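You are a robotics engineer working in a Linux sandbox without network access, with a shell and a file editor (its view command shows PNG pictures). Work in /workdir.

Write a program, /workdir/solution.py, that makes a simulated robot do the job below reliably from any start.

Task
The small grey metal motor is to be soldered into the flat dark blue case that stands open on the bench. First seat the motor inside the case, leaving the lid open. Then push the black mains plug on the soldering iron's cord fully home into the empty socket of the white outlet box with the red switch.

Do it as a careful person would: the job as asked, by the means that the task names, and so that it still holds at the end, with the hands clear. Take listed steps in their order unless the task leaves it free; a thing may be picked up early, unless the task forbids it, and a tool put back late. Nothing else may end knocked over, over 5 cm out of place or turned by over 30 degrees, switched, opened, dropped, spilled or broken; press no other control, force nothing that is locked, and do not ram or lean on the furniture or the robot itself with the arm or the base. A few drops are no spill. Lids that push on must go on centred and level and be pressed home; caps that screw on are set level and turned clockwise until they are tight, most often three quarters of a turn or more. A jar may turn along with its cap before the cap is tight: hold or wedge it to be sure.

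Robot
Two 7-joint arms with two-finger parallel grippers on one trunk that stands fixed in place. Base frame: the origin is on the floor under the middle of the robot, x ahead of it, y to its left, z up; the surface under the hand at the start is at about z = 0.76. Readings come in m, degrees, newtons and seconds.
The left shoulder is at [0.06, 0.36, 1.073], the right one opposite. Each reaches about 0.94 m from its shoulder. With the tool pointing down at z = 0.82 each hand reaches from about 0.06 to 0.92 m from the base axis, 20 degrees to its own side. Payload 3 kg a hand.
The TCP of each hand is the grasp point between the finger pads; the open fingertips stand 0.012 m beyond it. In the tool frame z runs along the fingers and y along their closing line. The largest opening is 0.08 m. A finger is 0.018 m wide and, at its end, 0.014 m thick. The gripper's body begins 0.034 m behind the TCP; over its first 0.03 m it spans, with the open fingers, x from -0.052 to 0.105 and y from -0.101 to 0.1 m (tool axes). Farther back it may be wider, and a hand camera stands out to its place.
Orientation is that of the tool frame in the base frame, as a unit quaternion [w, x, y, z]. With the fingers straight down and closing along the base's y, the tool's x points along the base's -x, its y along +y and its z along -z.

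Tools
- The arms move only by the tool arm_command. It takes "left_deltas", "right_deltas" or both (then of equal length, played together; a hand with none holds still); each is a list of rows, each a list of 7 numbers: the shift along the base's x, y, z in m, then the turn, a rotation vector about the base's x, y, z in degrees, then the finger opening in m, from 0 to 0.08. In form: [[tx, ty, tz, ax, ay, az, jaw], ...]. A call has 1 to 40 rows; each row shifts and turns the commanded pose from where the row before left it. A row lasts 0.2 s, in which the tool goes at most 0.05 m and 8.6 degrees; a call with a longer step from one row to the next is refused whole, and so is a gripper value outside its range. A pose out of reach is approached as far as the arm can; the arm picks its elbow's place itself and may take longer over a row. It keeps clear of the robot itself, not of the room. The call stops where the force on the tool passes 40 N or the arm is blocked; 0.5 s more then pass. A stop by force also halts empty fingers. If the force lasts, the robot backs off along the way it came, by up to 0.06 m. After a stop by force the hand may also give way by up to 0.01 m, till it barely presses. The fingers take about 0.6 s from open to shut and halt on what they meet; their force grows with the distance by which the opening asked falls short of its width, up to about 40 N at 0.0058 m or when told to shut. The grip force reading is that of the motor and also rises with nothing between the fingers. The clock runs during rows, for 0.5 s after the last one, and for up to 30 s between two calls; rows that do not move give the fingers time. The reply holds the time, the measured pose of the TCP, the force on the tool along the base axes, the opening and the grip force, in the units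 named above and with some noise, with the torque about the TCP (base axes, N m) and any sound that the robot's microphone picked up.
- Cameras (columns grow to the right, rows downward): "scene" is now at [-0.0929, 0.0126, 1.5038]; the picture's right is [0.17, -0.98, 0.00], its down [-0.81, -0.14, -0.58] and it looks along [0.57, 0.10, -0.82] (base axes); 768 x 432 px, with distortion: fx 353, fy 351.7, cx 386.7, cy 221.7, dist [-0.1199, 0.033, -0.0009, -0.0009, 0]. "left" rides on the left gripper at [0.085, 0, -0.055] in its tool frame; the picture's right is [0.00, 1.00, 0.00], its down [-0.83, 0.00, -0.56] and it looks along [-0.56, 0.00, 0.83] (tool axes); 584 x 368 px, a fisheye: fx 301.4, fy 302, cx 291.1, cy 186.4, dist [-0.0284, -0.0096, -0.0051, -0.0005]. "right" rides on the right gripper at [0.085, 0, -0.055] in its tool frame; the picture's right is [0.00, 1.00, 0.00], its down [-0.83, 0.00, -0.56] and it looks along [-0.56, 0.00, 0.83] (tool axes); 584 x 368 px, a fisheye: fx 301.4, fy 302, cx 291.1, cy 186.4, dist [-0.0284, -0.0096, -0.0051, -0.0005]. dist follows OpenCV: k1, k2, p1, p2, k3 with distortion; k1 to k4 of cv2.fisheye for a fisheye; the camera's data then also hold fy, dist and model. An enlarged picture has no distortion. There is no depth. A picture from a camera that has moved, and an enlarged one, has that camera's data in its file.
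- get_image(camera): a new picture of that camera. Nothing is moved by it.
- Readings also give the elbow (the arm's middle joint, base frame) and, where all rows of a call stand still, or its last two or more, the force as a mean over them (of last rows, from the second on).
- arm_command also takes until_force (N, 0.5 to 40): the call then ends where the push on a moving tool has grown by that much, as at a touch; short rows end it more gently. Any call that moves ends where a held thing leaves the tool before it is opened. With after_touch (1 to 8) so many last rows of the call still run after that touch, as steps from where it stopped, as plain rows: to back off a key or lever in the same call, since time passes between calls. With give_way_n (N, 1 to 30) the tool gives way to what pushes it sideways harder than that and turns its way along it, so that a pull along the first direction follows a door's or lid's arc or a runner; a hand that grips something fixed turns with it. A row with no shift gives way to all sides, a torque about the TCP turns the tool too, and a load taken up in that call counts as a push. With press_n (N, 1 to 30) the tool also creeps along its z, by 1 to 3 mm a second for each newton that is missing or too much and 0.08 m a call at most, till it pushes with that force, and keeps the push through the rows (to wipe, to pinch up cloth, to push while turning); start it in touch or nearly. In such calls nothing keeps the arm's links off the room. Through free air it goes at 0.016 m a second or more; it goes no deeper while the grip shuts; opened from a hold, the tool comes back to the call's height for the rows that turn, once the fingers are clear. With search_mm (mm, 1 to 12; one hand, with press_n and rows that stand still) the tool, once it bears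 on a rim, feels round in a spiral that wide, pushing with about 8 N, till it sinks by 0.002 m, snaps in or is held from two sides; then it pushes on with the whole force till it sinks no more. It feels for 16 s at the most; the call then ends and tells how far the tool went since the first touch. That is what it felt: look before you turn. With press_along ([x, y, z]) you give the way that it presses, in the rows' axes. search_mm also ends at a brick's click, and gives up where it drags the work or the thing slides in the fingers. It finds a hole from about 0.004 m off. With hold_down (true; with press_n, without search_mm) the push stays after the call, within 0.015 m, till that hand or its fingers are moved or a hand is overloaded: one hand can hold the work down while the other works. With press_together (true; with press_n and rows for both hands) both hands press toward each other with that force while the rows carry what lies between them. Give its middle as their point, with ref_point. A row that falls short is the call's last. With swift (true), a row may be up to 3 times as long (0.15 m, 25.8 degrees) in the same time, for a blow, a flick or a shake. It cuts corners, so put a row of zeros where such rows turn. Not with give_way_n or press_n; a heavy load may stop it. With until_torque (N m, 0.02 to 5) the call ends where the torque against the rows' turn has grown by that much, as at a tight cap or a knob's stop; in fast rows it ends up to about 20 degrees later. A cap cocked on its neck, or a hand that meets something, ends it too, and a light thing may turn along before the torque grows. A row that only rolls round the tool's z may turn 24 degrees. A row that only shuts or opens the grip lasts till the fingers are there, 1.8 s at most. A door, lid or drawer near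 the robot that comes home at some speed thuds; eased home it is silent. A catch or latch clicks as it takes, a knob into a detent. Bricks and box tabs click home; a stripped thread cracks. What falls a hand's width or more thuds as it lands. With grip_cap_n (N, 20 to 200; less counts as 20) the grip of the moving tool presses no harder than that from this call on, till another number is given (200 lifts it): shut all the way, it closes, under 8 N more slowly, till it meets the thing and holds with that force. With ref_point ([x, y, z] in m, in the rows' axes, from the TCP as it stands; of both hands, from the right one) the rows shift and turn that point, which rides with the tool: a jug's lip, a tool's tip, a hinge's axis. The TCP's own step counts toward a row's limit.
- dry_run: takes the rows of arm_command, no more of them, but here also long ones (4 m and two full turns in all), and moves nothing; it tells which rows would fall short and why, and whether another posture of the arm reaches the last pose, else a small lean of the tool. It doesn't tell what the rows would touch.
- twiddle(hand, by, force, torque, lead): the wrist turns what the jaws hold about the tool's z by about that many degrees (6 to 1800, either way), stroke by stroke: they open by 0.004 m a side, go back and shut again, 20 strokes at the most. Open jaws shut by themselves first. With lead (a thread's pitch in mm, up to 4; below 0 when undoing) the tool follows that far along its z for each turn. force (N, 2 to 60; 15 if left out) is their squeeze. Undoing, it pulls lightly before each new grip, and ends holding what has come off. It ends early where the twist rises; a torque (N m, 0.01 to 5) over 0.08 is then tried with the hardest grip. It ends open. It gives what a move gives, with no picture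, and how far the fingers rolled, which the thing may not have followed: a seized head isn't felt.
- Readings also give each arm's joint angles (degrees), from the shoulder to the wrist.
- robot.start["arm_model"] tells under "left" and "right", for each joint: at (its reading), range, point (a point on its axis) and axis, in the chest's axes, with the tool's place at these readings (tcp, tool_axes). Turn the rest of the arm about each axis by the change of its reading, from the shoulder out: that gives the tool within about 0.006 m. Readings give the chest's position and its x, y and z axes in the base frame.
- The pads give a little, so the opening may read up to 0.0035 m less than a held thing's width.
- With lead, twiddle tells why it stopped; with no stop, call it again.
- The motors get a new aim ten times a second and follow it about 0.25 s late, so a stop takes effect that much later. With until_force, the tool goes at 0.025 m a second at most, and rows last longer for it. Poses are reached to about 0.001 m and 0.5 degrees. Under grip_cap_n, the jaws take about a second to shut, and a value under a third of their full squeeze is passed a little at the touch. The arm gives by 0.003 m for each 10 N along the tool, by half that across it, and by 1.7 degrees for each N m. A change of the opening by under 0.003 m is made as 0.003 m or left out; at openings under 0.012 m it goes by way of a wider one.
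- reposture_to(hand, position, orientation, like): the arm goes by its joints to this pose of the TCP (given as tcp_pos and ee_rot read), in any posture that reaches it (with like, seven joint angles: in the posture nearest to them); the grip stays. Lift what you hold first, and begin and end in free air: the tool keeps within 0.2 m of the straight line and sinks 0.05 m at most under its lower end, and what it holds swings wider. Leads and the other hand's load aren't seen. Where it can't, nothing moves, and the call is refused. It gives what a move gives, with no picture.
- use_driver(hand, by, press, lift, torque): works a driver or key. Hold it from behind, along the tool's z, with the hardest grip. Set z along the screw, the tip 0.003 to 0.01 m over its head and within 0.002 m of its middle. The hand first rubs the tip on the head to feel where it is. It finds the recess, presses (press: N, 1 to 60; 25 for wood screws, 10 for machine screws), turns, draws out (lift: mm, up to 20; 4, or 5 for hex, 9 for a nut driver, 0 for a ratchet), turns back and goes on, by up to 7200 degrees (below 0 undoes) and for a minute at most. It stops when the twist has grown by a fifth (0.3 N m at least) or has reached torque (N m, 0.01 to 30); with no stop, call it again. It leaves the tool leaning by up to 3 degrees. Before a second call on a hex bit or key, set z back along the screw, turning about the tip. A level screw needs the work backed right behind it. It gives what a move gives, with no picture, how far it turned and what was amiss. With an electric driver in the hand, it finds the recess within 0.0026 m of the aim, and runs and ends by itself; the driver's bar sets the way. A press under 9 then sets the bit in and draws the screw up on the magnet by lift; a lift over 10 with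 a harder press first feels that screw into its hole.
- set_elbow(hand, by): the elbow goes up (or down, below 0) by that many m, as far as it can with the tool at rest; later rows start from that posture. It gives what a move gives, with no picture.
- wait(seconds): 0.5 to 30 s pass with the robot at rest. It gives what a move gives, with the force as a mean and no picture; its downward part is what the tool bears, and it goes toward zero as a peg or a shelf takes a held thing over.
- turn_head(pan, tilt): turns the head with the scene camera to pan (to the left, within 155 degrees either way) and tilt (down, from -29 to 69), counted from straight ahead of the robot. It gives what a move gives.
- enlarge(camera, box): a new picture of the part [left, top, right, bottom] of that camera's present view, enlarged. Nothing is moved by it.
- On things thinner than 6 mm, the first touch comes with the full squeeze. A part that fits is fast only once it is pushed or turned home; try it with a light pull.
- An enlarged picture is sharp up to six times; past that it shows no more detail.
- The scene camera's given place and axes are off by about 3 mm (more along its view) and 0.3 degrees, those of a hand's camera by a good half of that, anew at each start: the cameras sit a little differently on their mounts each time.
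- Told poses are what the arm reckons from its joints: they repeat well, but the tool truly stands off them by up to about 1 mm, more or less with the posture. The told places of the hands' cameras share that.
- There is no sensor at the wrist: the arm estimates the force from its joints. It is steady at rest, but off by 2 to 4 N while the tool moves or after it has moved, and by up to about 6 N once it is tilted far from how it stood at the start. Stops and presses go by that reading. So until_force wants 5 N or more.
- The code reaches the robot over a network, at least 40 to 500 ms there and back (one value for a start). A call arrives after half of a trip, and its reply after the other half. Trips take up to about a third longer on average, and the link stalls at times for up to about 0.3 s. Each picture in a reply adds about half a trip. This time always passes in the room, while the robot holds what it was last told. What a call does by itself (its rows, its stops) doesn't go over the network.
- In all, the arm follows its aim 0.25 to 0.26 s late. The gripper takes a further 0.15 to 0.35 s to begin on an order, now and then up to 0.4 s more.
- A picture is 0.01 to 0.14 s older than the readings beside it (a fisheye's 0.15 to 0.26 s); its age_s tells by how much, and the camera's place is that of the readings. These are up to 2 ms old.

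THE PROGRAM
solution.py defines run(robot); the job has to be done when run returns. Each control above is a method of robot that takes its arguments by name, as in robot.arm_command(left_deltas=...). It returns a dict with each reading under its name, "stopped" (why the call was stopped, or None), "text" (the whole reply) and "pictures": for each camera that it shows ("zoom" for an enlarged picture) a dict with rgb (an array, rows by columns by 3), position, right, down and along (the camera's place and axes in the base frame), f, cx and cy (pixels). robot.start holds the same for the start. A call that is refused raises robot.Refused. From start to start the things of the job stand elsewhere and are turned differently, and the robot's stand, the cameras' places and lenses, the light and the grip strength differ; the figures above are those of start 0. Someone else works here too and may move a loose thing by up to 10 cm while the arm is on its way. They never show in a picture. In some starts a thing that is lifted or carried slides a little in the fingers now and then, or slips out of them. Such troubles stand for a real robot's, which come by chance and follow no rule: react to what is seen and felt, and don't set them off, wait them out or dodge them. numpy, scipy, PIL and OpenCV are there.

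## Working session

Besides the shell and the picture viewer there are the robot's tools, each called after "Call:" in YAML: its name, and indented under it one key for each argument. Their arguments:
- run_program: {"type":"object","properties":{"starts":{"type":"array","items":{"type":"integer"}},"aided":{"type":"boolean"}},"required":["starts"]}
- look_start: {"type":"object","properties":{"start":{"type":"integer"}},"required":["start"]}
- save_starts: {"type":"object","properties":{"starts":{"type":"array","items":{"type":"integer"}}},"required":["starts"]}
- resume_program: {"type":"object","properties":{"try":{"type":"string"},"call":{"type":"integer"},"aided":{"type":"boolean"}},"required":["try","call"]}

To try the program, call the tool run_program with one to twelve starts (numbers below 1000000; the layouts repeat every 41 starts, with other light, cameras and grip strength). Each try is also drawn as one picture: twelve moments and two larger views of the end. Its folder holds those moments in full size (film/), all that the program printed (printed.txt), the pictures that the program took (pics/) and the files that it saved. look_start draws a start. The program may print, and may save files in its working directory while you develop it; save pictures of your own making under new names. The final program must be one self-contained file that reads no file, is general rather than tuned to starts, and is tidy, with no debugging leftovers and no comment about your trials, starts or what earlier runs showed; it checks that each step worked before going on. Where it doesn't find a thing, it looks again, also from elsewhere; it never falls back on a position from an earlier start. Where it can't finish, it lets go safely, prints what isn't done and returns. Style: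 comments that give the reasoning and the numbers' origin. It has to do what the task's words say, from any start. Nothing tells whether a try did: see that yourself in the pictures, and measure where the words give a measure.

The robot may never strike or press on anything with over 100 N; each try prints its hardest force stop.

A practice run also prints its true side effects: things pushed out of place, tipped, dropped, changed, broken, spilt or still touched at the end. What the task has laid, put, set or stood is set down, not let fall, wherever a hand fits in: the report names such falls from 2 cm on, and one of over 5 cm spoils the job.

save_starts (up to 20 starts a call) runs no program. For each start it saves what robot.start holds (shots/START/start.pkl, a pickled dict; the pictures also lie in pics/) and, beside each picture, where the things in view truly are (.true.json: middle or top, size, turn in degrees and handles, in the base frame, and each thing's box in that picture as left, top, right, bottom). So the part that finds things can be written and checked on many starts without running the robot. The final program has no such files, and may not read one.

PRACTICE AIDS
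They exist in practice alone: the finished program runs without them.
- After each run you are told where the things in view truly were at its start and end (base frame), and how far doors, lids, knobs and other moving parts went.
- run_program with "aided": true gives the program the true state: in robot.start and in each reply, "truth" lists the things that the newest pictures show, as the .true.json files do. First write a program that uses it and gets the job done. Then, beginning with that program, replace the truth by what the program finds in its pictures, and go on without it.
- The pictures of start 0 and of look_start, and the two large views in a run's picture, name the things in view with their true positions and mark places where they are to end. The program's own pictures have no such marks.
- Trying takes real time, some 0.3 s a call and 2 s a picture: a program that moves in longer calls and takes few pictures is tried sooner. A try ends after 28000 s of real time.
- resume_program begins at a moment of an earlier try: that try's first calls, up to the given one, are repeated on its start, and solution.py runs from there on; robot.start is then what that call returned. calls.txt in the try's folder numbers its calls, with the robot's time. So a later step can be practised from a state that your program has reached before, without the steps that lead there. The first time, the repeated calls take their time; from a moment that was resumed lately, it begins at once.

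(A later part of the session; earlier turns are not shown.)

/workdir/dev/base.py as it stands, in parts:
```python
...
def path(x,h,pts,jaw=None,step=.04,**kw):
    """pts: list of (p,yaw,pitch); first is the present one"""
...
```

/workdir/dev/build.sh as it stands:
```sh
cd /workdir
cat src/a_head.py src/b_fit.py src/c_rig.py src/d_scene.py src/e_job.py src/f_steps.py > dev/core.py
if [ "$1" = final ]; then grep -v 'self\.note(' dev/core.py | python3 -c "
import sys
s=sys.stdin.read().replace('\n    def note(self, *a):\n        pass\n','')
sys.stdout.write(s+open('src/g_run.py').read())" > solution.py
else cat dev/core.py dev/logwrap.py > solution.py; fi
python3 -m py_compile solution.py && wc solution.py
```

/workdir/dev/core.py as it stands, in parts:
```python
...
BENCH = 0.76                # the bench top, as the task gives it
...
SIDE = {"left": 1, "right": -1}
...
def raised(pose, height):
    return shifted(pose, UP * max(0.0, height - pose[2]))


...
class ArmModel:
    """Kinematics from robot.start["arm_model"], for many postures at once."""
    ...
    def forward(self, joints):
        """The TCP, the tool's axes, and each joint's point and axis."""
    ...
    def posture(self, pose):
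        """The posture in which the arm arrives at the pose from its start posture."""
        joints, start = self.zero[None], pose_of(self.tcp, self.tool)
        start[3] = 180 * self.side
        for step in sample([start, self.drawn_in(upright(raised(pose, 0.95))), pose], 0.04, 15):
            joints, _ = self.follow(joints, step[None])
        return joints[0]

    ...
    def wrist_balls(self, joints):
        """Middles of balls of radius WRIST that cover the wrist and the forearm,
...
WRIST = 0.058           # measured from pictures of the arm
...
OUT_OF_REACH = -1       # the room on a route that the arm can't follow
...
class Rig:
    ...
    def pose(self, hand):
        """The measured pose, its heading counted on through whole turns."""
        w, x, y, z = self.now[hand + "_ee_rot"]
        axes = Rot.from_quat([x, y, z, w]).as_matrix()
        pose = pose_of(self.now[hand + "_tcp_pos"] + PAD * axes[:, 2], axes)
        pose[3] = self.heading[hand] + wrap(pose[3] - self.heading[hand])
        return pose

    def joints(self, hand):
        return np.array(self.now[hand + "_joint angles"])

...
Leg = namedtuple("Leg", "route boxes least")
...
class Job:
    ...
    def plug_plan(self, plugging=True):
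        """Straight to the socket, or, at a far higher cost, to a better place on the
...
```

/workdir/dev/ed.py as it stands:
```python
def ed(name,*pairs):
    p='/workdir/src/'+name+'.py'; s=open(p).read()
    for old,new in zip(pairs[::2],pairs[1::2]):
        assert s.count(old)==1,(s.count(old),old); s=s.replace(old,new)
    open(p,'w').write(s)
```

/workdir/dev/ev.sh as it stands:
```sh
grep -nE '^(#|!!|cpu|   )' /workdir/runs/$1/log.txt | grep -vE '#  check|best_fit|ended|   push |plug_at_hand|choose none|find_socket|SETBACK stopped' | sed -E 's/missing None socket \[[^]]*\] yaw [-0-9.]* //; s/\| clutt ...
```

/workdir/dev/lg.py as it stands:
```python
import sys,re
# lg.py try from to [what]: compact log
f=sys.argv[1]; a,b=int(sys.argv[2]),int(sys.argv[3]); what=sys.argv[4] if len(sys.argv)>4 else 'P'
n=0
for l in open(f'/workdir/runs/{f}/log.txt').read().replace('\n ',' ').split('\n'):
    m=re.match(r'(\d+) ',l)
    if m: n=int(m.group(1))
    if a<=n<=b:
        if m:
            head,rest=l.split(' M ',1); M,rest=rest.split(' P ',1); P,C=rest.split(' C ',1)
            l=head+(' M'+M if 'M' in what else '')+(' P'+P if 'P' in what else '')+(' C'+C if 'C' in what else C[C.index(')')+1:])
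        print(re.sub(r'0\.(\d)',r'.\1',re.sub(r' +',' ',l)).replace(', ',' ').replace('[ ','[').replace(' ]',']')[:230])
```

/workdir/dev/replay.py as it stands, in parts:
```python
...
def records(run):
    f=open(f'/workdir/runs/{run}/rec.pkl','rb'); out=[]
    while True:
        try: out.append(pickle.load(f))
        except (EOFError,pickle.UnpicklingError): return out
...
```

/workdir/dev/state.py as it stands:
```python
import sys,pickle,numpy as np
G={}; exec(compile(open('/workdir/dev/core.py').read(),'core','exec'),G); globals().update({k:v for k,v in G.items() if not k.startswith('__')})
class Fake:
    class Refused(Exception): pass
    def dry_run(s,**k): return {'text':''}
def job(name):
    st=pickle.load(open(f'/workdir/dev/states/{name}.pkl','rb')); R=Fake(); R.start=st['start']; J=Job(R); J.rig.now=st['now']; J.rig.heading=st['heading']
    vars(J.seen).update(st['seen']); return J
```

```bash
cd /workdir; python3 dev/lg.py 039_start239 215 330 | cut -c1-190 | grep -v '^#  check' | grep -v best_fit | tail -48
```

```text
291 509.1 l [.8095 .0267 .784] [-16.2 15.1 .2] [1.2 .6 -.3] .056 P([.803 .029 .775] -106.0 50) 95.0 
292 511.0 l [.8093 .0266 .7839] [-16.2 15.1 .2] [1.2 .7 -.5] .0339 P([.803 .028 .775] -106.0 50) 95.0 
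293 513.0 l [.8101 .0267 .8729] [-16.2 14.5 -0.] [.7 -.7 -1.4] .0339 P([.803 .029 .864] -106.0 51) 95.0 
# choose left -2.64 .0 False [-16. 60.] aside None .1s
295 519.5 l [.7801 -.0031 .82] [-16.2 6.3 .1] [-.5 -1.2 -.4] .0339 P([.782 -.004 .809] -106.0 5) 95.0 
296 521.4 l [.7807 -.0065 .8121] [-16.3 6.7 -.2] [-1.1 1.7 -.2] .0339 P([.783 -.007 .801] -106.0 5) 95.0 stopped in row 6 (left hand): the arm wa
!! 296 arm_command ['the left forearm leant on something up to 53 N' 'hardest press of base trunk or arm so far: 47 N' 'stops so far: 1' 'stopped in row 6 (left hand): the arm was blocked (f
# set_down ['left'] SETBACK stopped in row 6 (left hand): the arm was blocked (forearm on something outside); the commanded pose is now the measured one
# plug_in [] SETBACK stopped in row 6 (left hand): the arm was blocked (forearm on something outside); the commanded pose is now the measured one
297 522.8 l [.7808 -.0066 .8123] [-16.3 6.7 -.2] [-1. 1.6 -.3] .0339 P([.783 -.007 .801] -106.0 5) 95.0 
!! 297 arm_command ['the left forearm leant on something up to 17 N' 'hardest press of base trunk or arm so far: 47 N' 'stops so far: 1']
# choose left -1.50 .0 False [14. 61.] aside None .1s
299 531.2 l [.8109 .0241 .8185] [13.6 6.5 -.1] [-.7 .9 -.4] .0339 P([.813 .025 .807] -77.0 5) 95.0 
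!! 299 arm_command ['the left forearm leant on something up to 8 N' 'hardest press of base trunk or arm so far: 47 N' 'stops so far: 1']
300 534.0 l [.8124 .0219 .8179] [13.6 6.7 -.5] [0. 1.3 -2.2] .0339 P([.814 .022 .806] -77.0 5) 95.0 stopped in row 7 (left hand): the arm wa
!! 300 arm_command ['the left forearm leant on something up to 38 N' 'hardest press of base trunk or arm so far: 47 N' 'stops so far: 2' 'stopped in row 7 (left hand): the arm was blocked (f
# set_down ['left'] SETBACK stopped in row 7 (left hand): the arm was blocked (forearm on something outside); the commanded pose is now the measured one
301 535.4 l [.8123 .0217 .8179] [13.6 6.7 -.5] [.1 1.5 -2.4] .0339 P([.814 .022 .807] -77.0 5) 95.0 
# choose left -1.84 .0 False [14. 61.] aside None .2s
303 543.6 l [.812 -.0393 .8211] [13.4 6.8 .1] [-.7 1.2 -.7] .0339 P([.814 -.039 .809] -77.0 5) 95.0 
304 545.9 l [.8125 -.041 .7985] [13.3 61. -.1] [-.9 1.5 -.4] .0339 P([.814 -.04 .787] -77.0 4) 95.0 stopped in row 8 (left hand): the arm wa
!! 304 arm_command ['the left forearm leant on something up to 22 N' 'hardest press of base trunk or arm so far: 47 N' 'stops so far: 3' 'stopped in row 8 (left hand): the arm was blocked (f
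# set_down ['left'] SETBACK stopped in row 8 (left hand): the arm was blocked (forearm on something outside); the commanded pose is now the measured one
305 547.3 l [.8125 -.041 .7985] [13.3 61. -.1] [-.9 1.5 -.4] .0339 P([.814 -.04 .787] -77.0 4) 95.0 
!! 305 arm_command ['the left forearm leant on something up to 5 N' 'hardest press of base trunk or arm so far: 47 N' 'stops so far: 3']
# choose left -1.78 .0 False [13. 61.] aside None .2s
307 555.7 l [.8121 .0192 .8196] [13.1 61. -.2] [-.3 .8 -1.1] .0339 P([.814 .019 .808] -77.0 4) 95.0 
308 557.6 l [.813 .0163 .8085] [13. 61.3 -.5] [-1.3 1.4 -2.2] .0339 P([.815 .017 .797] -77.0 4) 95.0 stopped in row 7 (left hand): the arm wa
!! 308 arm_command ['the left forearm leant on something up to 41 N' 'hardest press of base trunk or arm so far: 47 N' 'stops so far: 4' 'stopped in row 7 (left hand): the arm was blocked (f
# set_down ['left'] SETBACK stopped in row 7 (left hand): the arm was blocked (forearm on something outside); the commanded pose is now the measured one
309 559.0 l [.813 .0163 .8085] [13. 61.3 -.5] [-1. 1.6 -1.7] .0339 P([.815 .017 .797] -77.0 4) 95.0 
!! 309 arm_command ['the left forearm leant on something up to 14 N' 'hardest press of base trunk or arm so far: 47 N' 'stops so far: 4']
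# choose left -1.72 .0 False [13. 61.] aside None .2s
311 567.5 l [.7828 .0466 .8188] [13. 61.2 -.1] [-.8 .7 -.7] .0339 P([.785 .047 .807] -77.0 4) 95.0 
!! 311 arm_command ['the left forearm leant on something up to 8 N' 'hardest press of base trunk or arm so far: 47 N' 'stops so far: 4']
312 569.1 l [.7846 .044 .8136] [12.9 61.5 -.3] [-.1 1.6 -.6] .0339 P([.787 .044 .802] -77.0 4) 95.0 stopped in row 5 (left hand): the arm wa
!! 312 arm_command ['the left forearm leant on something up to 29 N' 'hardest press of base trunk or arm so far: 47 N' 'stops so far: 5' 'stopped in row 5 (left hand): the arm was blocked (f
# set_down ['left'] SETBACK stopped in row 5 (left hand): the arm was blocked (forearm on something outside); the commanded pose is now the measured one
313 57.5 l [.7846 .044 .8136] [13. 61.4 -.4] [-.1 1.6 -.5] .0339 P([.787 .044 .802] -77.0 4) 95.0 
!! 313 arm_command ['the left forearm leant on something up to 10 N' 'hardest press of base trunk or arm so far: 47 N' 'stops so far: 5']
# choose left -1.74 .0 False [13. 61.] aside None .2s
315 578.9 l [.6044 -.0159 .8191] [13. 61.4 -.1] [.3 1.3 -.3] .0339 P([.606 -.016 .808] -77.0 4) 95.0 
!! 315 arm_command ['the left forearm leant on something up to 10 N' 'hardest press of base trunk or arm so far: 47 N' 'stops so far: 5']
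316 58.6 l [.6051 -.0155 .8085] [13.1 61.3 -.2] [-.7 1.1 -1.2] .0339 P([.607 -.015 .797] -77.0 4) 95.0 stopped in row 5 (left hand): the arm wa
!! 316 arm_command ['the left forearm leant on something up to 32 N' 'hardest press of base trunk or arm so far: 47 N' 'stops so far: 6' 'stopped in row 5 (left hand): the arm was blocked (f
# set_down ['left'] SETBACK stopped in row 5 (left hand): the arm was blocked (forearm on something outside); the commanded pose is now the measured one
cpu 107
```

View /workdir/runs/039_start239/film.png

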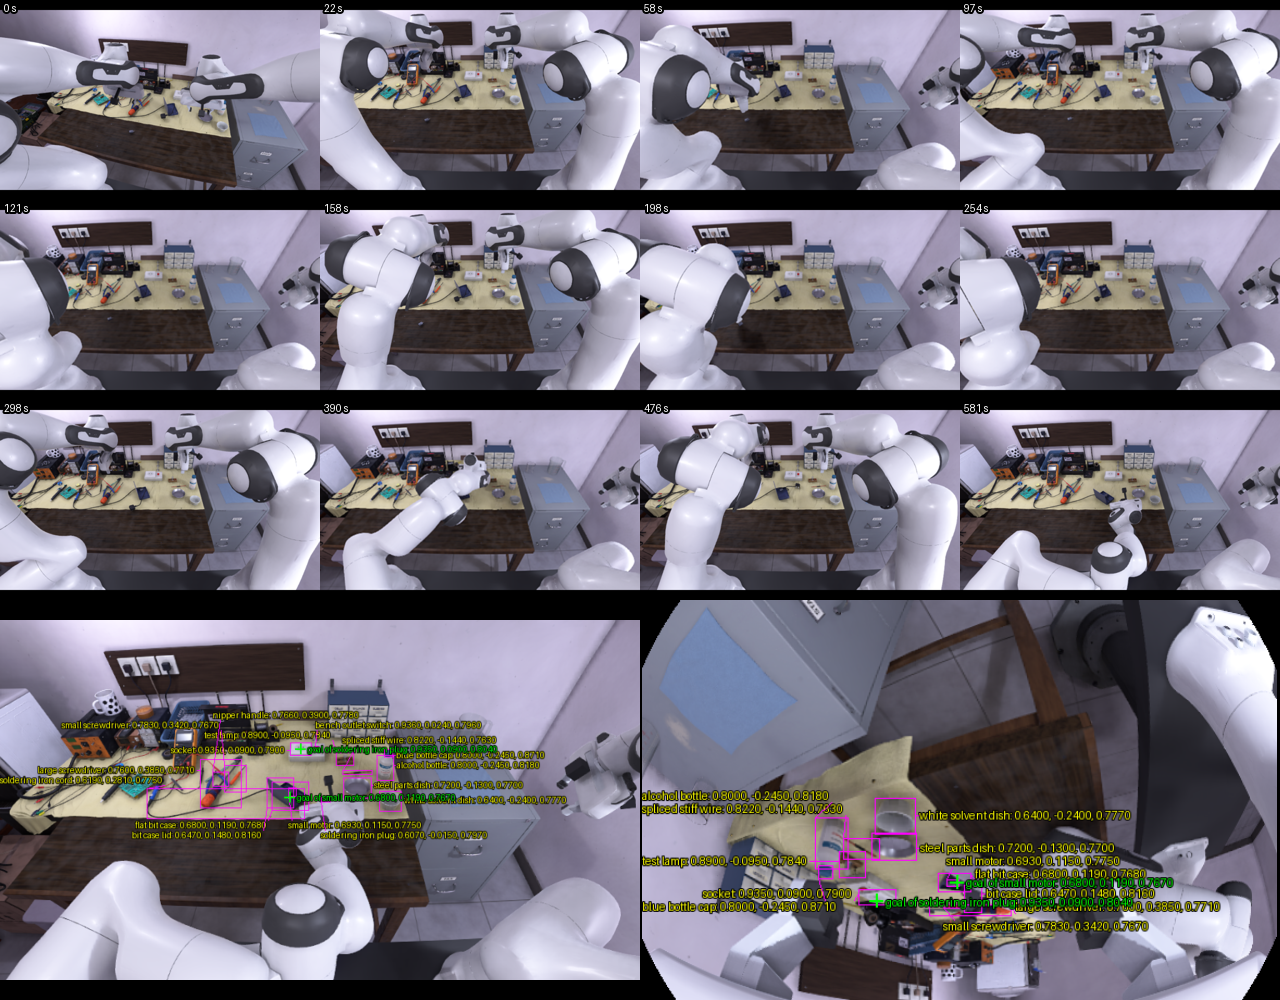

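```bash
cd /workdir; cat dev/replay.py | head -30; cat > dev/elbow.py <<'E'
import sys,os,glob; sys.path.insert(0,'/workdir/dev')
from replay import *
import numpy as np
from state import *
def lows(run):
    R=records(run); st=R[0][2]; chest=np.array(st['chest position'])
    M={h:ArmModel(st['arm_model'][h],chest,s) for h,s in SIDE.items()}
    out=[]
    for i,(c,kw,r) in enumerate(R):
        if isinstance(r,dict) and 'left_elbow' in r and c in('arm_command','reposture_to','set_elbow'):
            h=kw.get('hand') or ('left' if 'left_deltas' in kw else 'right')
            q=np.array(r[h+'_joint angles']); b=M[h].wrist_balls(q[None])[0]
            out.append((i,h[0],r[h+'_elbow'],b[:6,2].min()-WRIST-BENCH,b[:6,2].argmin(),q,'leant' in r['text'],r[h+'_tcp_pos']))
    return out
if __name__=='__main__':
  if len(sys.argv)>2:
    for i,h,e,b,k,q,l,t in lows(sys.argv[1]):
        if int(sys.argv[2])<=i<=int(sys.argv[3]) and h=='l': print(i,h,np.round(e,2),round(b,3),k,q.round(),l or '',np.round(t,2))
  else:
    for d in sorted(glob.glob('/workdir/runs/%s*'%sys.argv[1])):
        run=os.path.basename(d)
        try: o=lows(run)
        except Exception as e: continue
        if o: print(run[:3],run[9:],'elbow %.2f'%min(x[2][2] for x in o),'balls %.3f'%min(x[3] for x in o),sum(x[6] for x in o) or '',end=' | ')
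E
python3 dev/elbow.py 039_start239 150 316 | awk 'NR%2==0' | head -60; python3 dev/elbow.py 03; python3 dev/elbow.py 02
```

```text
# replay.py try [ncalls]: run the current core offline on a recorded try, as long as the calls agree
import sys,os,pickle,numpy as np,cv2
class End(BaseException): pass
def records(run):
    f=open(f'/workdir/runs/{run}/rec.pkl','rb'); out=[]
    while True:
        try: out.append(pickle.load(f))
        except (EOFError,pickle.UnpicklingError): return out
def unpack(r):
    d=dict(r); d['pictures']={k:{**p,'rgb':cv2.imdecode(p['rgb'],1)} for k,p in r['pictures'].items()}; return d
class Replay:
    class Refused(Exception): pass
    def __init__(s,run,stop=10**9):
        s.R=records(run); s.start=unpack(s.R[0][2]); s.i=0; s.stop=stop
    def __getattr__(s,name):
        def f(**kw):
            s.i+=1
            if s.i>=len(s.R) or s.i>s.stop: raise End('end at %d'%s.i)
            c,k,r=s.R[s.i]
            if c!=name or k.get('camera')!=kw.get('camera'): raise End(f'diverged at {s.i}: {name} vs {c}')
            if isinstance(r,str): raise s.Refused(r)
            return unpack(r)
        return f
def load(run,stop=10**9,wrap=True,src='/workdir/dev/core.py'):
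    os.makedirs('/tmp/rp',exist_ok=True); os.chdir('/tmp/rp'); G={}
    exec(compile(open(src).read()+(open('/workdir/dev/logwrap.py').read().replace("open('rec.pkl','wb')","open('/dev/null','wb')") if wrap else ''),'core','exec'),G)
    G['_pack']=lambda r:None
    return G,Replay(run,stop)
if __name__=='__main__':
    G,R=load(sys.argv[1],int(sys.argv[2]) if len(sys.argv)>2 else 10**9)
164 l [0.25 0.39 1.34] 0.309 2 [-31.  25.  55. 121. -33.  58. -16.]  [0.57 0.18 0.91]
169 l [0.29 0.4  1.3 ] 0.224 2 [-25.  36.  46. 121. -44.  51.  -9.]  [0.57 0.18 0.83]
172 l [0.31 0.4  1.28] 0.195 2 [-22.  39.  43. 120. -47.  49.  -7.]  [0.57 0.18 0.8 ]
174 l [0.28 0.4  1.31] 0.252 2 [-27.  32.  49. 121. -40.  53. -11.]  [0.57 0.18 0.85]
176 l [0.23 0.39 1.35] 0.34 2 [-33.  21.  57. 120. -28.  60. -19.]  [0.57 0.18 0.94]
194 l [0.05 0.25 1.38] 0.478 0 [ -69.  -33.   22.  146.   31.   77. -126.]  [0.36 0.56 1.08]
200 l [0.16 0.13 1.28] 0.266 2 [-95. -43. 112. 120.  40.  57. -66.]  [0.57 0.18 0.89]
203 l [0.19 0.11 1.24] 0.173 2 [-103.  -50.  124.  119.   48.   49.  -69.]  [0.57 0.18 0.8 ]
205 l [0.16 0.13 1.28] 0.265 2 [-95. -43. 112. 121.  40.  56. -66.]  [0.57 0.18 0.89]
210 l [0.31 0.15 1.1 ] 0.108 2 [-130.  -73.  138.   68.   43.   11. -172.]  [0.86 0.06 0.85]
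218 l [0.31 0.15 1.12] 0.127 2 [-130.  -71.  139.   69.   43.   17. -173.]  [0.85 0.06 0.85]
220 l [0.31 0.16 1.1 ] 0.093 2 [-132.  -75.  141.   66.   43.   15. -172.]  [0.85 0.06 0.82]
222 l [0.32 0.16 1.08] 0.104 2 [-134.  -77.  138.   60.   41.   20. -169.]  [0.87 0.06 0.83]
224 l [0.32 0.16 1.09] 0.103 2 [-133.  -76.  139.   63.   41.   18. -170.]  [0.87 0.06 0.83]
230 l [0.31 0.15 1.09] 0.087 2 [-130.  -75.  138.   68.   43.    5. -171.]  [0.87 0.06 0.85]
232 l [0.32 0.16 1.09] 0.073 2 [-133.  -74.  143.   70.   43.    3. -174.]  [0.86 0.09 0.82]
234 l [0.32 0.16 1.1 ] 0.075 2 [-134.  -74.  144.   70.   43.    3. -176.]  [0.86 0.09 0.82]
236 l [0.32 0.17 1.09] 0.077 2 [-134.  -76.  142.   66.   42.    6. -173.]  [0.88 0.09 0.83]
238 l [0.32 0.16 1.11] 0.085 2 [-134.  -72.  144.   72.   43.   -2. -176.]  [0.87 0.09 0.85]
244 l [0.32 0.16 1.09] 0.08 2 [-134.  -74.  142.   69.   42.   -0. -174.]  [0.87 0.09 0.85]
246 l [0.32 0.16 1.08] 0.057 2 [-134.  -78.  141.   66.   42.   -0. -172.]  [0.87 0.09 0.83]
248 l [0.33 0.17 1.07] 0.058 2 [-135.  -79.  140.   63.   41.    2. -170.]  [0.88 0.09 0.83]
250 l [0.32 0.16 1.07] 0.059 2 [-134.  -79.  140.   64.   45.    0. -174.]  [0.88 0.09 0.83]
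256 l [0.32 0.16 1.09] 0.066 2 [-133.  -75.  144.   71.   46.   -7. -177.]  [0.87 0.09 0.85]
259 l [0.26 0.1  1.09] 0.007 2 [-119.  -75.  142.   84.   49.  -14. -170.]  [0.78 0.03 0.8 ]
261 l [0.24 0.1  1.17] 0.122 2 [-114.  -61.  136.   95.   43.   -9. -170.]  [0.78 0.03 0.91]
282 l [0.08 0.22 1.37] 0.481 0 [ -81.  -36.   32.  145.   36.   81. -131.]  [0.36 0.56 1.08]
288 l [0.31 0.17 1.15] 0.236 0 [-133.  -64.  141.   62.   41.   51. -188.]  [0.81 0.03 0.88]
291 l [0.32 0.17 1.1 ] 0.147 0 [-135.  -73.  144.   58.   43.   45. -188.]  [0.81 0.03 0.79]
293 l [0.31 0.17 1.15] 0.237 0 [-134.  -64.  142.   61.   39.   51. -187.]  [0.81 0.03 0.88]
296 l [0.3  0.14 1.12] -0.004 2 [-129.  -70.  148.   86.    6.  -27. -149.] True [ 0.78 -0.01  0.81]
299 l [0.24 0.09 1.05] 0.006 2 [-110.  -88.  117.   80.   25.    6. -119.] True [0.81 0.02 0.82]
301 l [0.24 0.09 1.04] 0.006 2 [-110.  -88.  117.   79.   24.    6. -118.]  [0.81 0.02 0.82]
304 l [0.25 0.1  1.02] -0.005 2 [-113.  -92.  115.   65.   13.   16. -105.] True [ 0.81 -0.04  0.8 ]
307 l [0.24 0.09 1.04] 0.005 2 [-110.  -88.  117.   79.   24.    6. -118.]  [0.81 0.02 0.82]
309 l [0.24 0.09 1.03] -0.005 2 [-111.  -90.  116.   77.   24.    6. -116.] True [0.81 0.02 0.81]
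312 l [0.21 0.07 1.04] -0.007 2 [-105.  -88.  118.   88.   36.    0. -128.] True [0.78 0.04 0.82]
315 l [0.04 0.03 1.08] 0.007 2 [ -74.  -83.  118.  117.   31.    2. -114.] True [ 0.6  -0.02  0.82]
031 34 elbow 1.01 balls 0.047  | 032 116 elbow 1.04 balls 0.055  | 032 17 elbow 1.03 balls 0.092  | 032 34 elbow 1.00 balls -0.002  | 032 38 elbow 1.12 balls 0.066  | 032 75 elbow 1.01 balls 0.000  | 034 116 elbow 1.01 balls 0.040  | 034 157 elbow 1.00 balls 0.027  | 034 34 elbow 1.06 balls 0.032  | 034 75 elbow 1.00 balls 0.053  | 035 34 elbow 1.07 balls 0.024  | 036 34 elbow 1.03 balls 0.026  | 037 15 elbow 1.06 balls 0.130  | 037 157 elbow 1.02 balls 0.064  | 037 198 elbow 1.01 balls 0.056  | 037 21 elbow 1.02 balls 0.117  | 037 34 elbow 1.01 balls 0.041  | 037 75 elbow 1.01 balls 0.024  | 038 75 elbow 1.00 balls 0.032  | 039 116 elbow 1.01 balls 0.043  | 039 157 elbow 1.01 balls 0.073  | 039 198 elbow 1.01 balls 0.044  | 039 239 elbow 1.02 balls -0.007 13 | 039 34 elbow 1.00 balls 0.056  | 039 75 elbow 1.02 balls 0.052  | 020 10 elbow 1.08 balls 0.107  | 020 11 elbow 1.07 balls 0.114  | 020 12 elbow 1.07 balls 0.105  | 020 13 elbow 1.05 balls 0.125  | 020 14 elbow 1.21 balls 0.122  | 020 15 elbow 1.07 balls 0.117  | 020 8 elbow 1.09 balls 0.116  | 020 9 elbow 1.08 balls 0.093  | 021 0 elbow 1.06 balls 0.097  | 021 14 elbow 1.09 balls 0.019  | 021 15 elbow 1.08 balls 0.131  | 021 16 elbow 1.10 balls 0.144  | 021 17 elbow 1.02 balls 0.087  | 021 18 elbow 1.05 balls 0.129  | 022 19 elbow 1.07 balls 0.072  | 022 20 elbow 1.03 balls 0.128  | 022 21 elbow 1.14 balls 0.176  | 022 22 elbow 1.08 balls 0.119  | 022 23 elbow 1.03 balls 0.058  | 022 24 elbow 1.03 balls 0.067  | 022 25 elbow 1.03 balls 0.117  | 022 26 elbow 1.08 balls 0.110  | 022 27 elbow 1.27 balls 0.124  | 022 28 elbow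 1.08 balls 0.113  | 022 29 elbow 1.03 balls 0.119  | 023 44 elbow 1.08 balls 0.114  | 023 49 elbow 1.11 balls 0.124  | 023 64 elbow 1.02 balls 0.007  | 024 21 elbow 1.14 balls 0.155  | 024 27 elbow 1.07 balls 0.108  | 024 55 elbow 1.09 balls 0.118  | 024 56 elbow 1.10 balls 0.107  | 024 58 elbow 1.02 balls 0.092  | 024 64 elbow 1.02 balls 0.040  | 024 65 elbow 1.03 balls 0.030  | 024 69 elbow 1.12 balls 0.116  | 025 15 elbow 1.06 balls 0.126  | 025 21 elbow 1.08 balls 0.110  | 025 56 elbow 1.07 balls 0.126  | 025 69 elbow 1.05 balls 0.097  | 026 41 elbow 1.06 balls 0.108  | 026 42 elbow 1.04 balls 0.111  | 026 43 elbow 1.08 balls 0.117  | 026 45 elbow 1.04 balls 0.116  | 026 46 elbow 1.02 balls 0.040  | 026 47 elbow 1.05 balls 0.081  | 026 48 elbow 1.05 balls 0.103  | 026 69 elbow 1.09 balls 0.114  | 027 51 elbow 1.06 balls 0.114  | 027 52 elbow 1.08 balls 0.112  | 027 53 elbow 1.07 balls 0.107  | 027 54 elbow 1.04 balls 0.128  | 027 57 elbow 1.09 balls 0.123  | 027 59 elbow 1.04 balls 0.126  | 027 60 elbow 1.04 balls 0.093  | 027 61 elbow 1.31 balls 0.124  | 027 62 elbow 1.05 balls 0.097  | 027 63 elbow 1.05 balls 0.118  | 028 21 elbow 1.05 balls 0.072  | 028 28 elbow 1.08 balls 0.119  | 028 52 elbow 1.08 balls 0.115  | 028 61 elbow 1.05 balls 0.124  | 028 63 elbow 1.07 balls 0.121  | 028 69 elbow 1.07 balls 0.117  | 
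```

```bash
cd /workdir; cat > /tmp/r.py <<'E'
import sys,os,glob; sys.path.insert(0,'/workdir/dev')
from elbow import *
for d in sorted(glob.glob('/workdir/runs/02[678]*')+glob.glob('/workdir/runs/039*')):
    run=os.path.basename(d)
    try: o=lows(run)
    except Exception as e: continue
    s=run[:3]+' '+run[9:]
    for hh in 'lr':
        s+=' '+hh+': '+' '.join('%d'%(100*abs(e[1])) for i,h,e,b,k,q,l,t in o if h==hh and abs(abs(t[1])-.56)<.01)
    print(s)
J=job('p_032_start75')
for h in SIDE:
    m=J.rig.models[h]; q=m.posture(np.array([0.36, 0.56 * SIDE[h], 1.08, 115 * SIDE[h], -20, 0])); print(q.round(), m.forward(q[None])[2][0,3].round(2))
E
python3 /tmp/r.py; python3 dev/elbow.py 039_start239 0 150 | awk 'NR%3==0' | head -30
```

```text
026 41 l: 42 42 42 42 42 r: 45 45 56 54 60
026 42 l: 41 41 58 58 r: 44 44 45 29
026 43 l: 41 42 45 r: 45 45 45
026 45 l: 41 41 40 r: 46 46 46
026 46 l: 43 43 58 r: 42 42 42
026 47 l: 42 42 42 r: 42 42 42
026 48 l: 40 40 35 r: 43 43 43
026 69 l: 43 43 30 26 r: 42 42 42 42
027 51 l: 42 43 54 54 54 r: 44 44 44 30 30
027 52 l: 41 41 40 40 48 r: 45 45 42 40 40
027 53 l: 40 40 48 r: 43 43 43
027 54 l: 41 40 34 36 r: 41 41 41 40
027 57 l: 41 41 41 41 r: 41 41 42 46
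027 59 l: 42 42 42 42 34 r: 41 41 47 53 57
027 60 l: 41 41 41 r: 41 41 28
027 61 l: 40 40 r: 41 41
027 62 l: 40 40 32 r: 44 44 44
027 63 l: 44 44 30 24 24 r: 44 43 44 44 43
028 21 l: 42 42 36 36 30 26 31 r: 42 42 42 42 42 42 42
028 28 l: 45 45 57 r: 40 40 40
028 52 l: 41 41 41 61 53 53 r: 45 45 42 42 42 31
028 61 l: 40 40 25 r: 41 42 42
028 63 l: 44 44 57 r: 44 44 43
028 69 l: 43 43 30 24 r: 42 42 42 42
039 116 l: 40 40 39 32 26 21 22 r: 44 44 44 44 44 48 48
039 157 l: 44 44 40 39 37 25 23 22 22 r: 43 43 43 42 42 42 42 46 46
039 198 l: 41 40 37 26 r: 43 42 42 42
039 239 l: 43 43 25 22 23 27 24 22 r: 48 48 48 49 49 49 50 54
039 34 l: 41 40 56 57 58 r: 43 43 43 42 42
039 75 l: 39 39 38 56 57 56 57 58 59 58 58 58 25 25 25 57 57 22 23 r: 44 44 44 44 44 44 44 44 44 47 48 48 48 40 32 32 33 35 35
[ -6. -37. -34. 148.   0.  68. -98.] [-0.08  0.39  1.37]
[  7. -44. -45. 147. -10.  69. -89.] [-0.11 -0.44  1.34]
27 l [-0.11  0.44  1.34] 0.46 0 [  6. -43. -44. 147.  -9.  68. -90.]  [0.36 0.56 1.08]
34 l [0.19 0.2  1.33] 0.181 2 [-110.  -30.  122.  147.   38.   30.  100.]  [0.48 0.35 0.81]
38 l [0.14 0.21 1.35] 0.241 2 [-91. -27. 101. 148.  31.  38. 104.]  [0.47 0.35 0.87]
41 l [0.08 0.19 1.35] 0.331 2 [-69. -34.  75. 146.  30.  54. 102.]  [0.47 0.35 0.96]
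61 l [0.09 0.05 1.17] 0.283 2 [-81. -74.  86. 141.  67.  78.  80.]  [0.48 0.33 0.91]
68 l [0.1  0.05 1.17] 0.284 2 [-81. -73.  86. 141.  67.  78.  80.]  [0.48 0.33 0.91]
91 l [0.08 0.18 1.34] 0.301 0 [-71. -36.  72. 158.  64.  47. -97.]  [0.44 0.39 0.91]
98 l [0.21 0.18 1.31] 0.169 0 [-112.  -35.  121.  152.   93.   34. -119.]  [0.44 0.39 0.78]
101 l [0.31 0.15 1.12] 0.274 2 [-126.  -77.  107.   56.   61.   88.  117.]  [0.76 0.1  0.89]
106 l [0.31 0.15 1.07] 0.165 2 [-126.  -85.  111.   60.   65.   79.  116.]  [0.76 0.12 0.78]
123 l [0.06 0.24 1.38] 0.479 0 [ -74.  -34.   27.  145.   33.   78. -128.]  [0.36 0.56 1.08]
132 l [0.31 0.47 1.25] 0.184 0 [ -38.   46.   51.  119.  -51.   28. -193.]  [0.64 0.18 0.82]
136 l [0.27 0.49 1.29] 0.24 0 [ -48.   40.   61.  125.  -45.   31. -197.]  [0.62 0.2  0.88]
140 l [0.29 0.48 1.27] 0.157 0 [ -42.   42.   48.  132.  -61.   19. -184.]  [0.56 0.2  0.8 ]
```

```bash
cd /workdir; python3 dev/lg.py 039_start239 100 292 | cut -c1-150 | grep -v '^#  check' | grep -v 'best_fit\|ended\|survey' | grep -v ' r \[' | awk 'NR>20' | head -90; grep -c reposture runs/0[23]*/calls.txt | grep -v ':0' | tr '\n' ' '
```

```text
136 273.8 l [.6199 .1978 .8756] [-59.4 15. -.2] [-.1 -.4 -.8] .0339 P([.62 .198 .864] 31.0 0) 95.0 
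# choose left -3.93 .0 False [-59. 15.] aside None .1s
138 279.4 l [.5608 .1978 .82] [-59.5 15. .1] [2. -1.2 .8] .0339 P([.561 .198 .808] 31.0 0) 95.0 
139 282.0 l [.5609 .198 .7934] [-59.5 15. -0.] [.5 .3 .6] .0339 P([.561 .198 .782] 31.0 0) 95.0 stopped in row 9 (left hand): the force 
140 283.3 l [.5608 .198 .7934] [-59.5 15. -0.] [.3 .3 .5] .047 P([.562 .196 .781] 3.0 6) 95.0 
141 285.7 l [.5601 .1981 .9101] [-59.5 15. .1] [0. .3 .1] .047 P([.562 .196 .781] 3.0 6) 95.0 
143 292.7 l [.653 .299 1.0498] [89.9 -.3 -0.] [-.1 -.5 .5] .08 P([.562 .196 .781] 3.0 6) 95.0 
162 316.4 l [.3598 .56 1.0805] [115.1 -19.8 -.2] [-.4 -.2 -.3] .08 P([.562 .196 .781] 3.0 6) 95.0 
# choose left 1.51 .05 [120. 11.] [-0. 45.] aside None .7s
164 322.5 l [.5676 .1836 .909] [12.4 11.2 -.6] [.8 .9 -.1] .08 P([.562 .196 .781] 3.0 6) 95.0 
# check plug match .96 seen .152 shift 1.9 known-err [-.7 -.1 -.9] yaw .1 tilt -1,6/6
# choose left 1.39 .05 [120. 11.] [-0. 45.] aside None .6s
168 326.6 l [.5674 .183 .8819] [119.9 1.8 -.3] [.2 -.1 .8] .0499 P([.562 .196 .781] 3.0 6) 95.0 
169 328.4 l [.5681 .1835 .8221] [119.9 1.6 -.6] [-.1 -.3 .4] .0499 P([.562 .196 .781] 3.0 6) 95.0 
# check plug match .99 seen .144 shift 1.9 known-err [-1.0 .1 -1.2] yaw .1 tilt -1,6/6
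# check case match .98 seen .090 shift 1.3 known-err [-.8 -.1] yaw .2 lid 94.2/95.0
171 331.0 l [.568 .1833 .7925] [120. 11.1 -.9] [.4 .4 .4] .0499 P([.562 .196 .781] 3.0 6) 95.0 
172 332.8 l [.5679 .1833 .7923] [120. 11.1 -.9] [.3 .4 .4] .0336 P([.561 .195 .781] 3.0 6) 95.0 
173 334.2 l [.5675 .1832 .8498] [12.4 1.7 -.2] [-.2 -.6 -.1] .0 P([.566 .194 .781] 3.0 6) 95.0 stopped in row 4 (left hand): the held t
!! 173 arm_command ['stopped in row 4 (left hand): the held thing left the tool; the commanded pose is now the measured one']
# plug_in [] SETBACK stopped in row 4 (left hand): the held thing left the tool; the commanded pose is now the measured one
174 335.6 l [.5676 .1834 .8497] [12.5 1.7 -.2] [.8 -.5 -.2] .0 P([.566 .194 .781] 3.0 6) 95.0 
175 336.9 l [.5676 .1833 .8497] [12.5 1.7 -.2] [.8 -.5 -.2] .013 P([.566 .194 .781] 3.0 6) 95.0 
176 339.1 l [.5673 .1833 .9397] [12.5 1.7 -.2] [1. -.6 -.4] .013 P([.566 .194 .781] 3.0 6) 95.0 
178 342.9 l [.652 .2997 1.0503] [89.8 0. -.3] [.1 .1 -.8] .0795 P([.566 .194 .781] 3.0 6) 95.0 
194 364.7 l [.3599 .5608 1.08] [115.1 -20. -0.] [-.1 -.7 -.5] .0795 P([.566 .194 .781] 3.0 6) 95.0 
# choose left 1.34 .05 [120. 10.] [-0. 45.] aside None .6s
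196 37.3 l [.5721 .1814 .9092] [12.1 1.1 -.5] [.7 -.5 1.1] .0795 P([.566 .194 .781] 3.0 6) 95.0 
# check plug match .96 seen .152 shift 2.2 known-err [-.5 .3 -.9] yaw .0 tilt -0,5/6
# choose left 1.21 .05 [120. 10.] [-0. 45.] aside None .5s
200 374.3 l [.572 .1818 .8826] [12.1 1.3 -0.] [1.9 -.1 -.2] .0496 P([.566 .194 .781] 3.0 6) 95.0 
201 376.1 l [.5714 .1814 .8224] [12.1 10. -.7] [.5 -.1 .1] .0496 P([.566 .194 .781] 3.0 6) 95.0 
# check plug match .98 seen .144 shift 1.9 known-err [-.9 .3 -1.3] yaw -.0 tilt -1,5/6
# check case match .97 seen .108 shift 2.8 known-err [-.5 .4] yaw .3 lid 94.2/95.0
203 378.6 l [.5721 .1824 .7921] [119.7 1.2 -.4] [.9 .7 .9] .0496 P([.566 .194 .781] 3.0 6) 95.0 
204 38.5 l [.5723 .1822 .7921] [119.7 1.2 -.4] [.9 .3 .5] .0342 P([.566 .194 .782] 29.0 7) 95.0 
205 382.4 l [.5717 .1818 .8823] [12.1 1.1 -.5] [1.3 .1 -.7] .0339 P([.565 .194 .872] 3.0 6) 95.0 
206 389.4 l [.8636 .0605 .89] [-.2 45.4 -.2] [-.7 1.1 -.9] .0339 P([.881 .06 .889] -9.0 41) 95.0 
# check case match .00 seen .000 shift .0 known-err [-.5 .4] yaw .3 lid 94.2/95.0
210 397.3 l [.8643 .0613 .8459] [-0. 44.8 -.1] [-1.2 1.3 -.9] .0339 P([.881 .061 .845] -9.0 41) 95.0 
# plug_at_hand [2.5 2.1 -1.4] yaw .0 tilt 0,40/41 match .88 seen .642 .5s
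# held_plug tips [1.2 -1.9 36.5] pitch 4.9 socket [2.2 1.5 -.6] yaw -.1 .5s
217 401.7 l [.8644 .0613 .8459] [-0. 44.8 -.1] [-1.1 1.3 -.8] .0339 P([.881 .061 .845] -9.0 41) 95.0 
218 402.8 l [.8565 .0618 .8458] [-.2 39.9 -.2] [.5 .5 .1] .0339 P([.874 .062 .844] -9.0 36) 95.0 
219 404.8 l [.8569 .062 .8136] [0. 39.9 .4] [.9 1.3 -.9] .0339 P([.874 .062 .812] -9.0 36) 95.0 
220 405.9 l [.8571 .0621 .8122] [-.5 39.9 -.2] [-.9 1.2 -1.2] .0339 P([.874 .062 .81] -91.0 36) 95.0 
221 407.1 l [.8569 .0615 .8132] [-0. 39.9 -.1] [-.5 .8 -.4] .0339 P([.874 .061 .811] -9.0 36) 95.0 
222 411.0 l [.8742 .0603 .825] [-0. 39.5 .3] [-7.1 1.7 -1.] .0339 P([.886 .06 .816] -9.0 13) 95.0 
223 412.0 l [.8687 .0622 .8245] [-0. 40. .3] [-.1 1. .2] .0339 P([.88 .062 .815] -9.0 13) 95.0 
224 413.4 l [.8688 .0621 .8245] [-0. 39.9 .3] [-.1 .9 .1] .0339 P([.88 .062 .815] -9.0 13) 95.0 
225 415.3 l [.8686 .0637 .8457] [-.2 5.1 .2] [-.5 .3 -1.8] .0339 P([.882 .064 .839] -9.0 23) 95.0 
# plug_at_hand [2.2 1.7 -1.4] yaw .1 tilt 1,22/23 match .88 seen .256 .5s
# held_plug tips [-6.3 -2.4 36.2] pitch 27.8 socket [2.2 1.5 -.6] yaw -.1 .5s
230 418.8 l [.8686 .0637 .8454] [-.2 5.1 .2] [-.4 .3 -1.9] .0339 P([.882 .064 .838] -9.0 23) 95.0 
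231 42.1 l [.8657 .0886 .8459] [-.3 48. -.2] [-.1 1. -1.2] .0339 P([.879 .088 .838] -9.0 21) 95.0 
232 421.9 l [.866 .0897 .8195] [.3 48. -.2] [-.6 .5 -1.1] .0339 P([.879 .09 .812] -9.0 21) 95.0 
233 423.0 l [.8653 .0889 .8207] [-.1 48. .3] [.4 .3 -1.8] .0339 P([.878 .089 .813] -9.0 21) 95.0 
234 424.2 l [.8655 .0899 .8207] [-.1 48. -.2] [0. -.4 -1.1] .0339 P([.879 .09 .813] -9.0 21) 95.0 
235 428.1 l [.8844 .088 .8275] [-.1 47.5 .3] [-8.5 1.6 1.7] .0339 P([.891 .088 .815] -9.0 1) 95.0 
236 429.1 l [.8785 .0885 .8271] [-.2 48.2 .3] [-.4 .5 -.8] .0339 P([.885 .089 .814] -9.0 1) 95.0 
237 43.5 l [.8787 .0887 .8269] [-.2 48. .3] [-.4 .4 -.9] .0339 P([.885 .089 .814] -9.0 1) 95.0 
238 432.1 l [.8693 .0916 .8461] [-.2 52.1 -.2] [.1 .9 -.8] .0339 P([.876 .092 .834] -9.0 3) 95.0 
# plug_at_hand [2.6 1.7 -.8] yaw -.3 tilt 1,3/3 match .93 seen .234 .5s
# held_plug tips [-21.6 -2.6 29.8] pitch 49.6 socket [2.2 1.5 -.6] yaw -.1 .5s
243 435.6 l [.8693 .0917 .8457] [-.2 52.1 -.2] [.4 1.3 -1.1] .0339 P([.877 .092 .833] -9.0 3) 95.0 
244 436.6 l [.8768 .089 .8454] [-.2 52.7 -.2] [-.7 .7 -1.1] .0339 P([.884 .089 .833] -9.0 3) 95.0 
245 438.1 l [.8779 .0892 .8275] [-.2 53.2 -.2] [-.9 1.7 -.4] .0339 P([.886 .089 .815] -9.0 4) 95.0 
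246 439.3 l [.8781 .0891 .8264] [-.2 52.7 .4] [-.8 1.9 -.3] .0339 P([.885 .089 .814] -9.0 3) 95.0 
247 44.4 l [.8767 .0894 .8273] [-.1 53.2 -.1] [-.9 1.8 -.5] .0339 P([.884 .089 .815] -9.0 4) 95.0 
248 443.2 l [.8871 .0885 .8276] [-.1 52.5 -.1] [-9.7 2.5 1.8] .0339 P([.892 .089 .814] -9.0 5) 95.0 
249 444.1 l [.8813 .0892 .8274] [0. 53. 0.] [.3 1.2 -1.8] .0339 P([.886 .089 .813] -9.0 5) 95.0 
250 445.6 l [.8813 .0889 .8272] [-.1 53. -.1] [.4 1.1 -1.5] .0339 P([.886 .089 .813] -9.0 5) 95.0 
251 447.2 l [.8689 .0908 .8453] [-.3 56.9 -.1] [-.7 1.2 -1.3] .0339 P([.874 .091 .832] -9.0 1) 95.0 
# plug_at_hand [2.5 1.7 -1.0] yaw -.3 tilt 1,-1/1 match .90 seen .186 .5s
# held_plug tips [-26.1 -2.4 25.5] pitch 58.0 socket [2.2 1.5 -.6] yaw -.1 .5s
# plug_in [] SETBACK the plug can't be brought to an angle that reaches the socket
256 45.6 l [.869 .091 .8452] [-.3 56.9 -.1] [-.7 1.2 -1.3] .0339 P([.874 .091 .832] -9.0 1) 95.0 
# choose left -2.25 .0 False [-0. 57.] aside None .2s
258 458.3 l [.7794 .0315 .82] [-.1 56.7 .1] [.3 .4 .3] .0339 P([.785 .032 .806] -9.0 1) 95.0 
259 46.9 l [.7794 .0318 .7951] [-.2 57. .1] [-.1 .2 0.] .0339 P([.785 .032 .782] -9.0 1) 95.0 stopped in row 9 (left hand): the force 
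260 462.3 l [.7794 .0318 .7952] [-.2 57. .1] [-.2 .3 0.] .047 P([.795 .031 .78] -96.0 26) 95.0 
261 464.6 l [.779 .0315 .9093] [-.2 57. .1] [-.9 1.6 -1.4] .047 P([.803 .029 .775] -106.0 50) 95.0 
263 471.0 l [.6571 .3014 1.0513] [89.8 -0. .2] [1.1 -.7 .1] .08 P([.803 .029 .775] -106.0 50) 95.0 
282 494.8 l [.3601 .5597 1.0807] [115. -19.8 -0.] [-.4 -.6 1.] .08 P([.803 .029 .775] -106.0 50) 95.0 
# choose left 4.67 .056 [-16. 15.] [-16. 15.] aside 60 .2s
284 501.7 l [.8096 .0264 .9097] [-15.9 14.7 .1] [.8 -1.2 1.2] .08 P([.803 .029 .775] -106.0 50) 95.0 
# check plug match .97 seen .144 shift 3.6 known-err [-1.2 -1.3 -1.2] yaw .1 tilt 0,-51/50
# choose left 4.55 .056 [-16. 15.] [-16. 15.] aside 60 .2s
288 505.0 l [.8105 .0268 .8728] [-15.8 15.1 -.2] [.2 1.4 .4] .056 P([.803 .029 .775] -106.0 50) 95.0 
289 506.8 l [.8096 .0267 .8128] [-15.8 15.1 -.2] [.6 1.3 -.3] .056 P([.803 .029 .775] -106.0 50) 95.0 
runs/020_start14/calls.txt:2 runs/031_start34/calls.txt:1 
```

```bash
cd /workdir; cat > /tmp/e.py <<'E'
import sys; sys.path.insert(0,'/workdir/dev')
from ed import ed
ed('a_head','''        room[miss > 0.002] = OUT_OF_REACH
        balls = model.wrist_balls(joints)
''','''        balls = model.wrist_balls(joints)
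        room[(miss > 0.002) | (balls[..., 2].min(1) < BENCH + WRIST + 0.02)] = OUT_OF_REACH
''','''    """End postures of the routes, and the least room along each. All routes
    have the same number of waypoints, and each has its own boxes."""''','''    """End postures of the routes, and the least room along each. All routes
    have the same number of waypoints, and each has its own boxes. The wrist
    has to stay 2 cm over the bench, the height of the tools that lie about."""''')
ed('f_steps','''Leg([*over, raised(spot, BENCH + 0.06)], boxes, least)]''','''Leg([*over, raised(spot, BENCH + 0.06)], boxes, least),
                        Leg([raised(spot, BENCH + 0.06), raised(spot, BENCH + 0.02)], boxes, OUT_OF_REACH)]''',
'''for leg in plan.legs for pose in leg.route[1:]], speed=0.1)''','''for leg in plan.legs[:2] for pose in leg.route[1:]], speed=0.1)''')
E
python3 /tmp/e.py; bash dev/build.sh; cat dev/mkstate.py; cat > /tmp/n.py <<'E'
import sys,os,time; sys.path.insert(0,'/workdir/dev')
from state import *
names=sorted((n[:-4] for n in os.listdir('/workdir/dev/states') if n.startswith('p_')),key=lambda n:int(n.split('start')[1])%41)
for n in names:
    out=[]
    for reset in (0,1):
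        J=job(n); J.rig.now=dict(J.rig.now); ds=[]
        for h in SIDE:
            m=J.rig.models[h]; q=m.posture(J.rig.pose(h)); q0=J.rig.joints(h); ds.append(round(np.abs(q-q0).max()))
            if reset:
                dev=m.forward(np.linspace(q0,q,9))[0]; ds[-1]=round(np.linalg.norm(dev-dev[0],axis=1).max(),2)
                J.rig.now[h+'_joint angles']=q.tolist()
        p=J.plug_plan()
        out.append((ds,p and (p.hand[0],round(p.cost,2),p.aside)))
    print(int(n.split('start')[1])%41,str(out).replace('np.float64','').replace('(','').replace(')',''))
E
python3 /tmp/n.py
```

```text
  1896  12312 101654 solution.py
import sys; sys.path.insert(0,'/workdir/dev')
from replay import *
run=sys.argv[1]
G,R=load(run,wrap=False,src=f'/workdir/dev/cores/{run[:3]}.py'); globals().update({k:v for k,v in G.items() if not k.startswith('__')})
Job.note=lambda *a:None
class Stop(BaseException): pass
import pickle
def dump(J,tag):
    st=dict(start={k:v for k,v in R.start.items() if k!='pictures'},now={k:v for k,v in J.rig.now.items() if k!='pictures'},heading=dict(J.rig.heading),
      seen={k:getattr(J.seen,k) for k in ('socket','case','plug','motor','cord','clutter')},call=R.i,run=run)
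    pickle.dump(st,open(f'/workdir/dev/states/{tag}_{run}.pkl','wb'))
om=Job.motor_plan; first=[1]
def mp(s,*a,**k):
    if first: first.pop(); dump(s,'m')
    return om(s,*a,**k)
Job.motor_plan=mp
def pp(s,*a,**k): dump(s,'p'); raise Stop
Job.plug_plan=pp
J=Job(R)
try: J.work()
except Stop: print(run,'ok',R.i)
except End as e: print(run,e)
0 [[0, 34], 'l', 2.91, None, [0.0, 0.02], 'l', 2.91, None]
1 [[158, 52], 'l', 1.56, None, [0.28, 0.03], 'l', 1.56, None]
2 [[8, 1], 'l', 0.5, None, [0.0, 0.0], 'l', 0.5, None]
4 [[4, 1], 'l', 2.1, None, [0.0, 0.0], 'l', 2.1, None]
5 [[31, 0], 'r', 0.9, None, [0.02, 0.0], 'l', 0.67, None]
6 [[1, 0], 'r', 1.66, None, [0.0, 0.0], 'r', 1.66, None]
7 [[18, 0], 'l', 1.85, None, [0.0, 0.0], 'l', 1.85, None]
9 [[4, 1], 'l', 0.41, None, [0.0, 0.0], 'l', 0.41, None]
10 [[24, 46], 'l', 0.89, None, [0.01, 0.02], 'l', 0.89, None]
11 [[26, 48], 'l', 0.65, None, [0.02, 0.02], 'l', 0.65, None]
12 [[19, 0], 'l', 0.52, None, [0.01, 0.0], 'l', 0.41, None]
13 [[15, 1], 'l', 0.74, None, [0.0, 0.0], 'l', 0.74, None]
14 [[0, 81], 'r', 0.4, None, [0.0, 0.05], 'r', 0.4, None]
15 [[156, 1], 'l', 3.26, 10, [0.28, 0.0], 'l', 3.26, 10]
16 [[0, 13], 'l', 0.42, None, [0.0, 0.0], 'l', 0.42, None]
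17 [[1, 158], 'r', 0.65, None, [0.0, 0.28], 'r', 0.65, None]
18 [[1, 25], 'l', 0.73, None, [0.0, 0.01], 'l', 0.73, None]
19 [[0, 53], 'r', 0.74, None, [0.0, 0.02], 'r', 0.74, None]
20 [[64, 1], 'l', 0.8, None, [0.03, 0.0], 'l', 0.8, None]
21 [[18, 1], 'l', 2.92, None, [0.0, 0.0], 'l', 2.92, None]
22 [[164, 0], 'r', 1.06, None, [0.28, 0.0], 'r', 1.06, None]
23 [[70, 0], 'l', 0.93, None, [0.04, 0.0], 'l', 0.93, None]
24 [[24, 1], 'l', 0.93, None, [0.01, 0.0], 'l', 0.93, None]
25 [[71, 1], 'l', 0.9, None, [0.04, 0.0], 'l', 0.9, None]
26 [[7, 1], 'l', 0.43, None, [0.0, 0.0], 'l', 0.43, None]
27 [[1, 0], 'l', 0.87, None, [0.0, 0.0], 'l', 0.87, None]
28 [[78, 1], 'r', 0.43, None, [0.05, 0.0], 'r', 0.43, None]
29 [[105, 1], 'l', 1.11, None, [0.19, 0.0], 'l', 1.11, None]
34 [[13, 1], 'l', 3.4, 15, [0.0, 0.0], 'l', 3.4, 15]
34 [[10, 0], 'l', 3.32, 15, [0.0, 0.0], 'l', 3.32, 15]
34 [[10, 1], 'l', 3.61, -5, [0.0, 0.0], 'l', 1.23, None]
38 [[9, 7], 'l', 1.56, None, [0.0, 0.0], 'l', 1.56, None]
```

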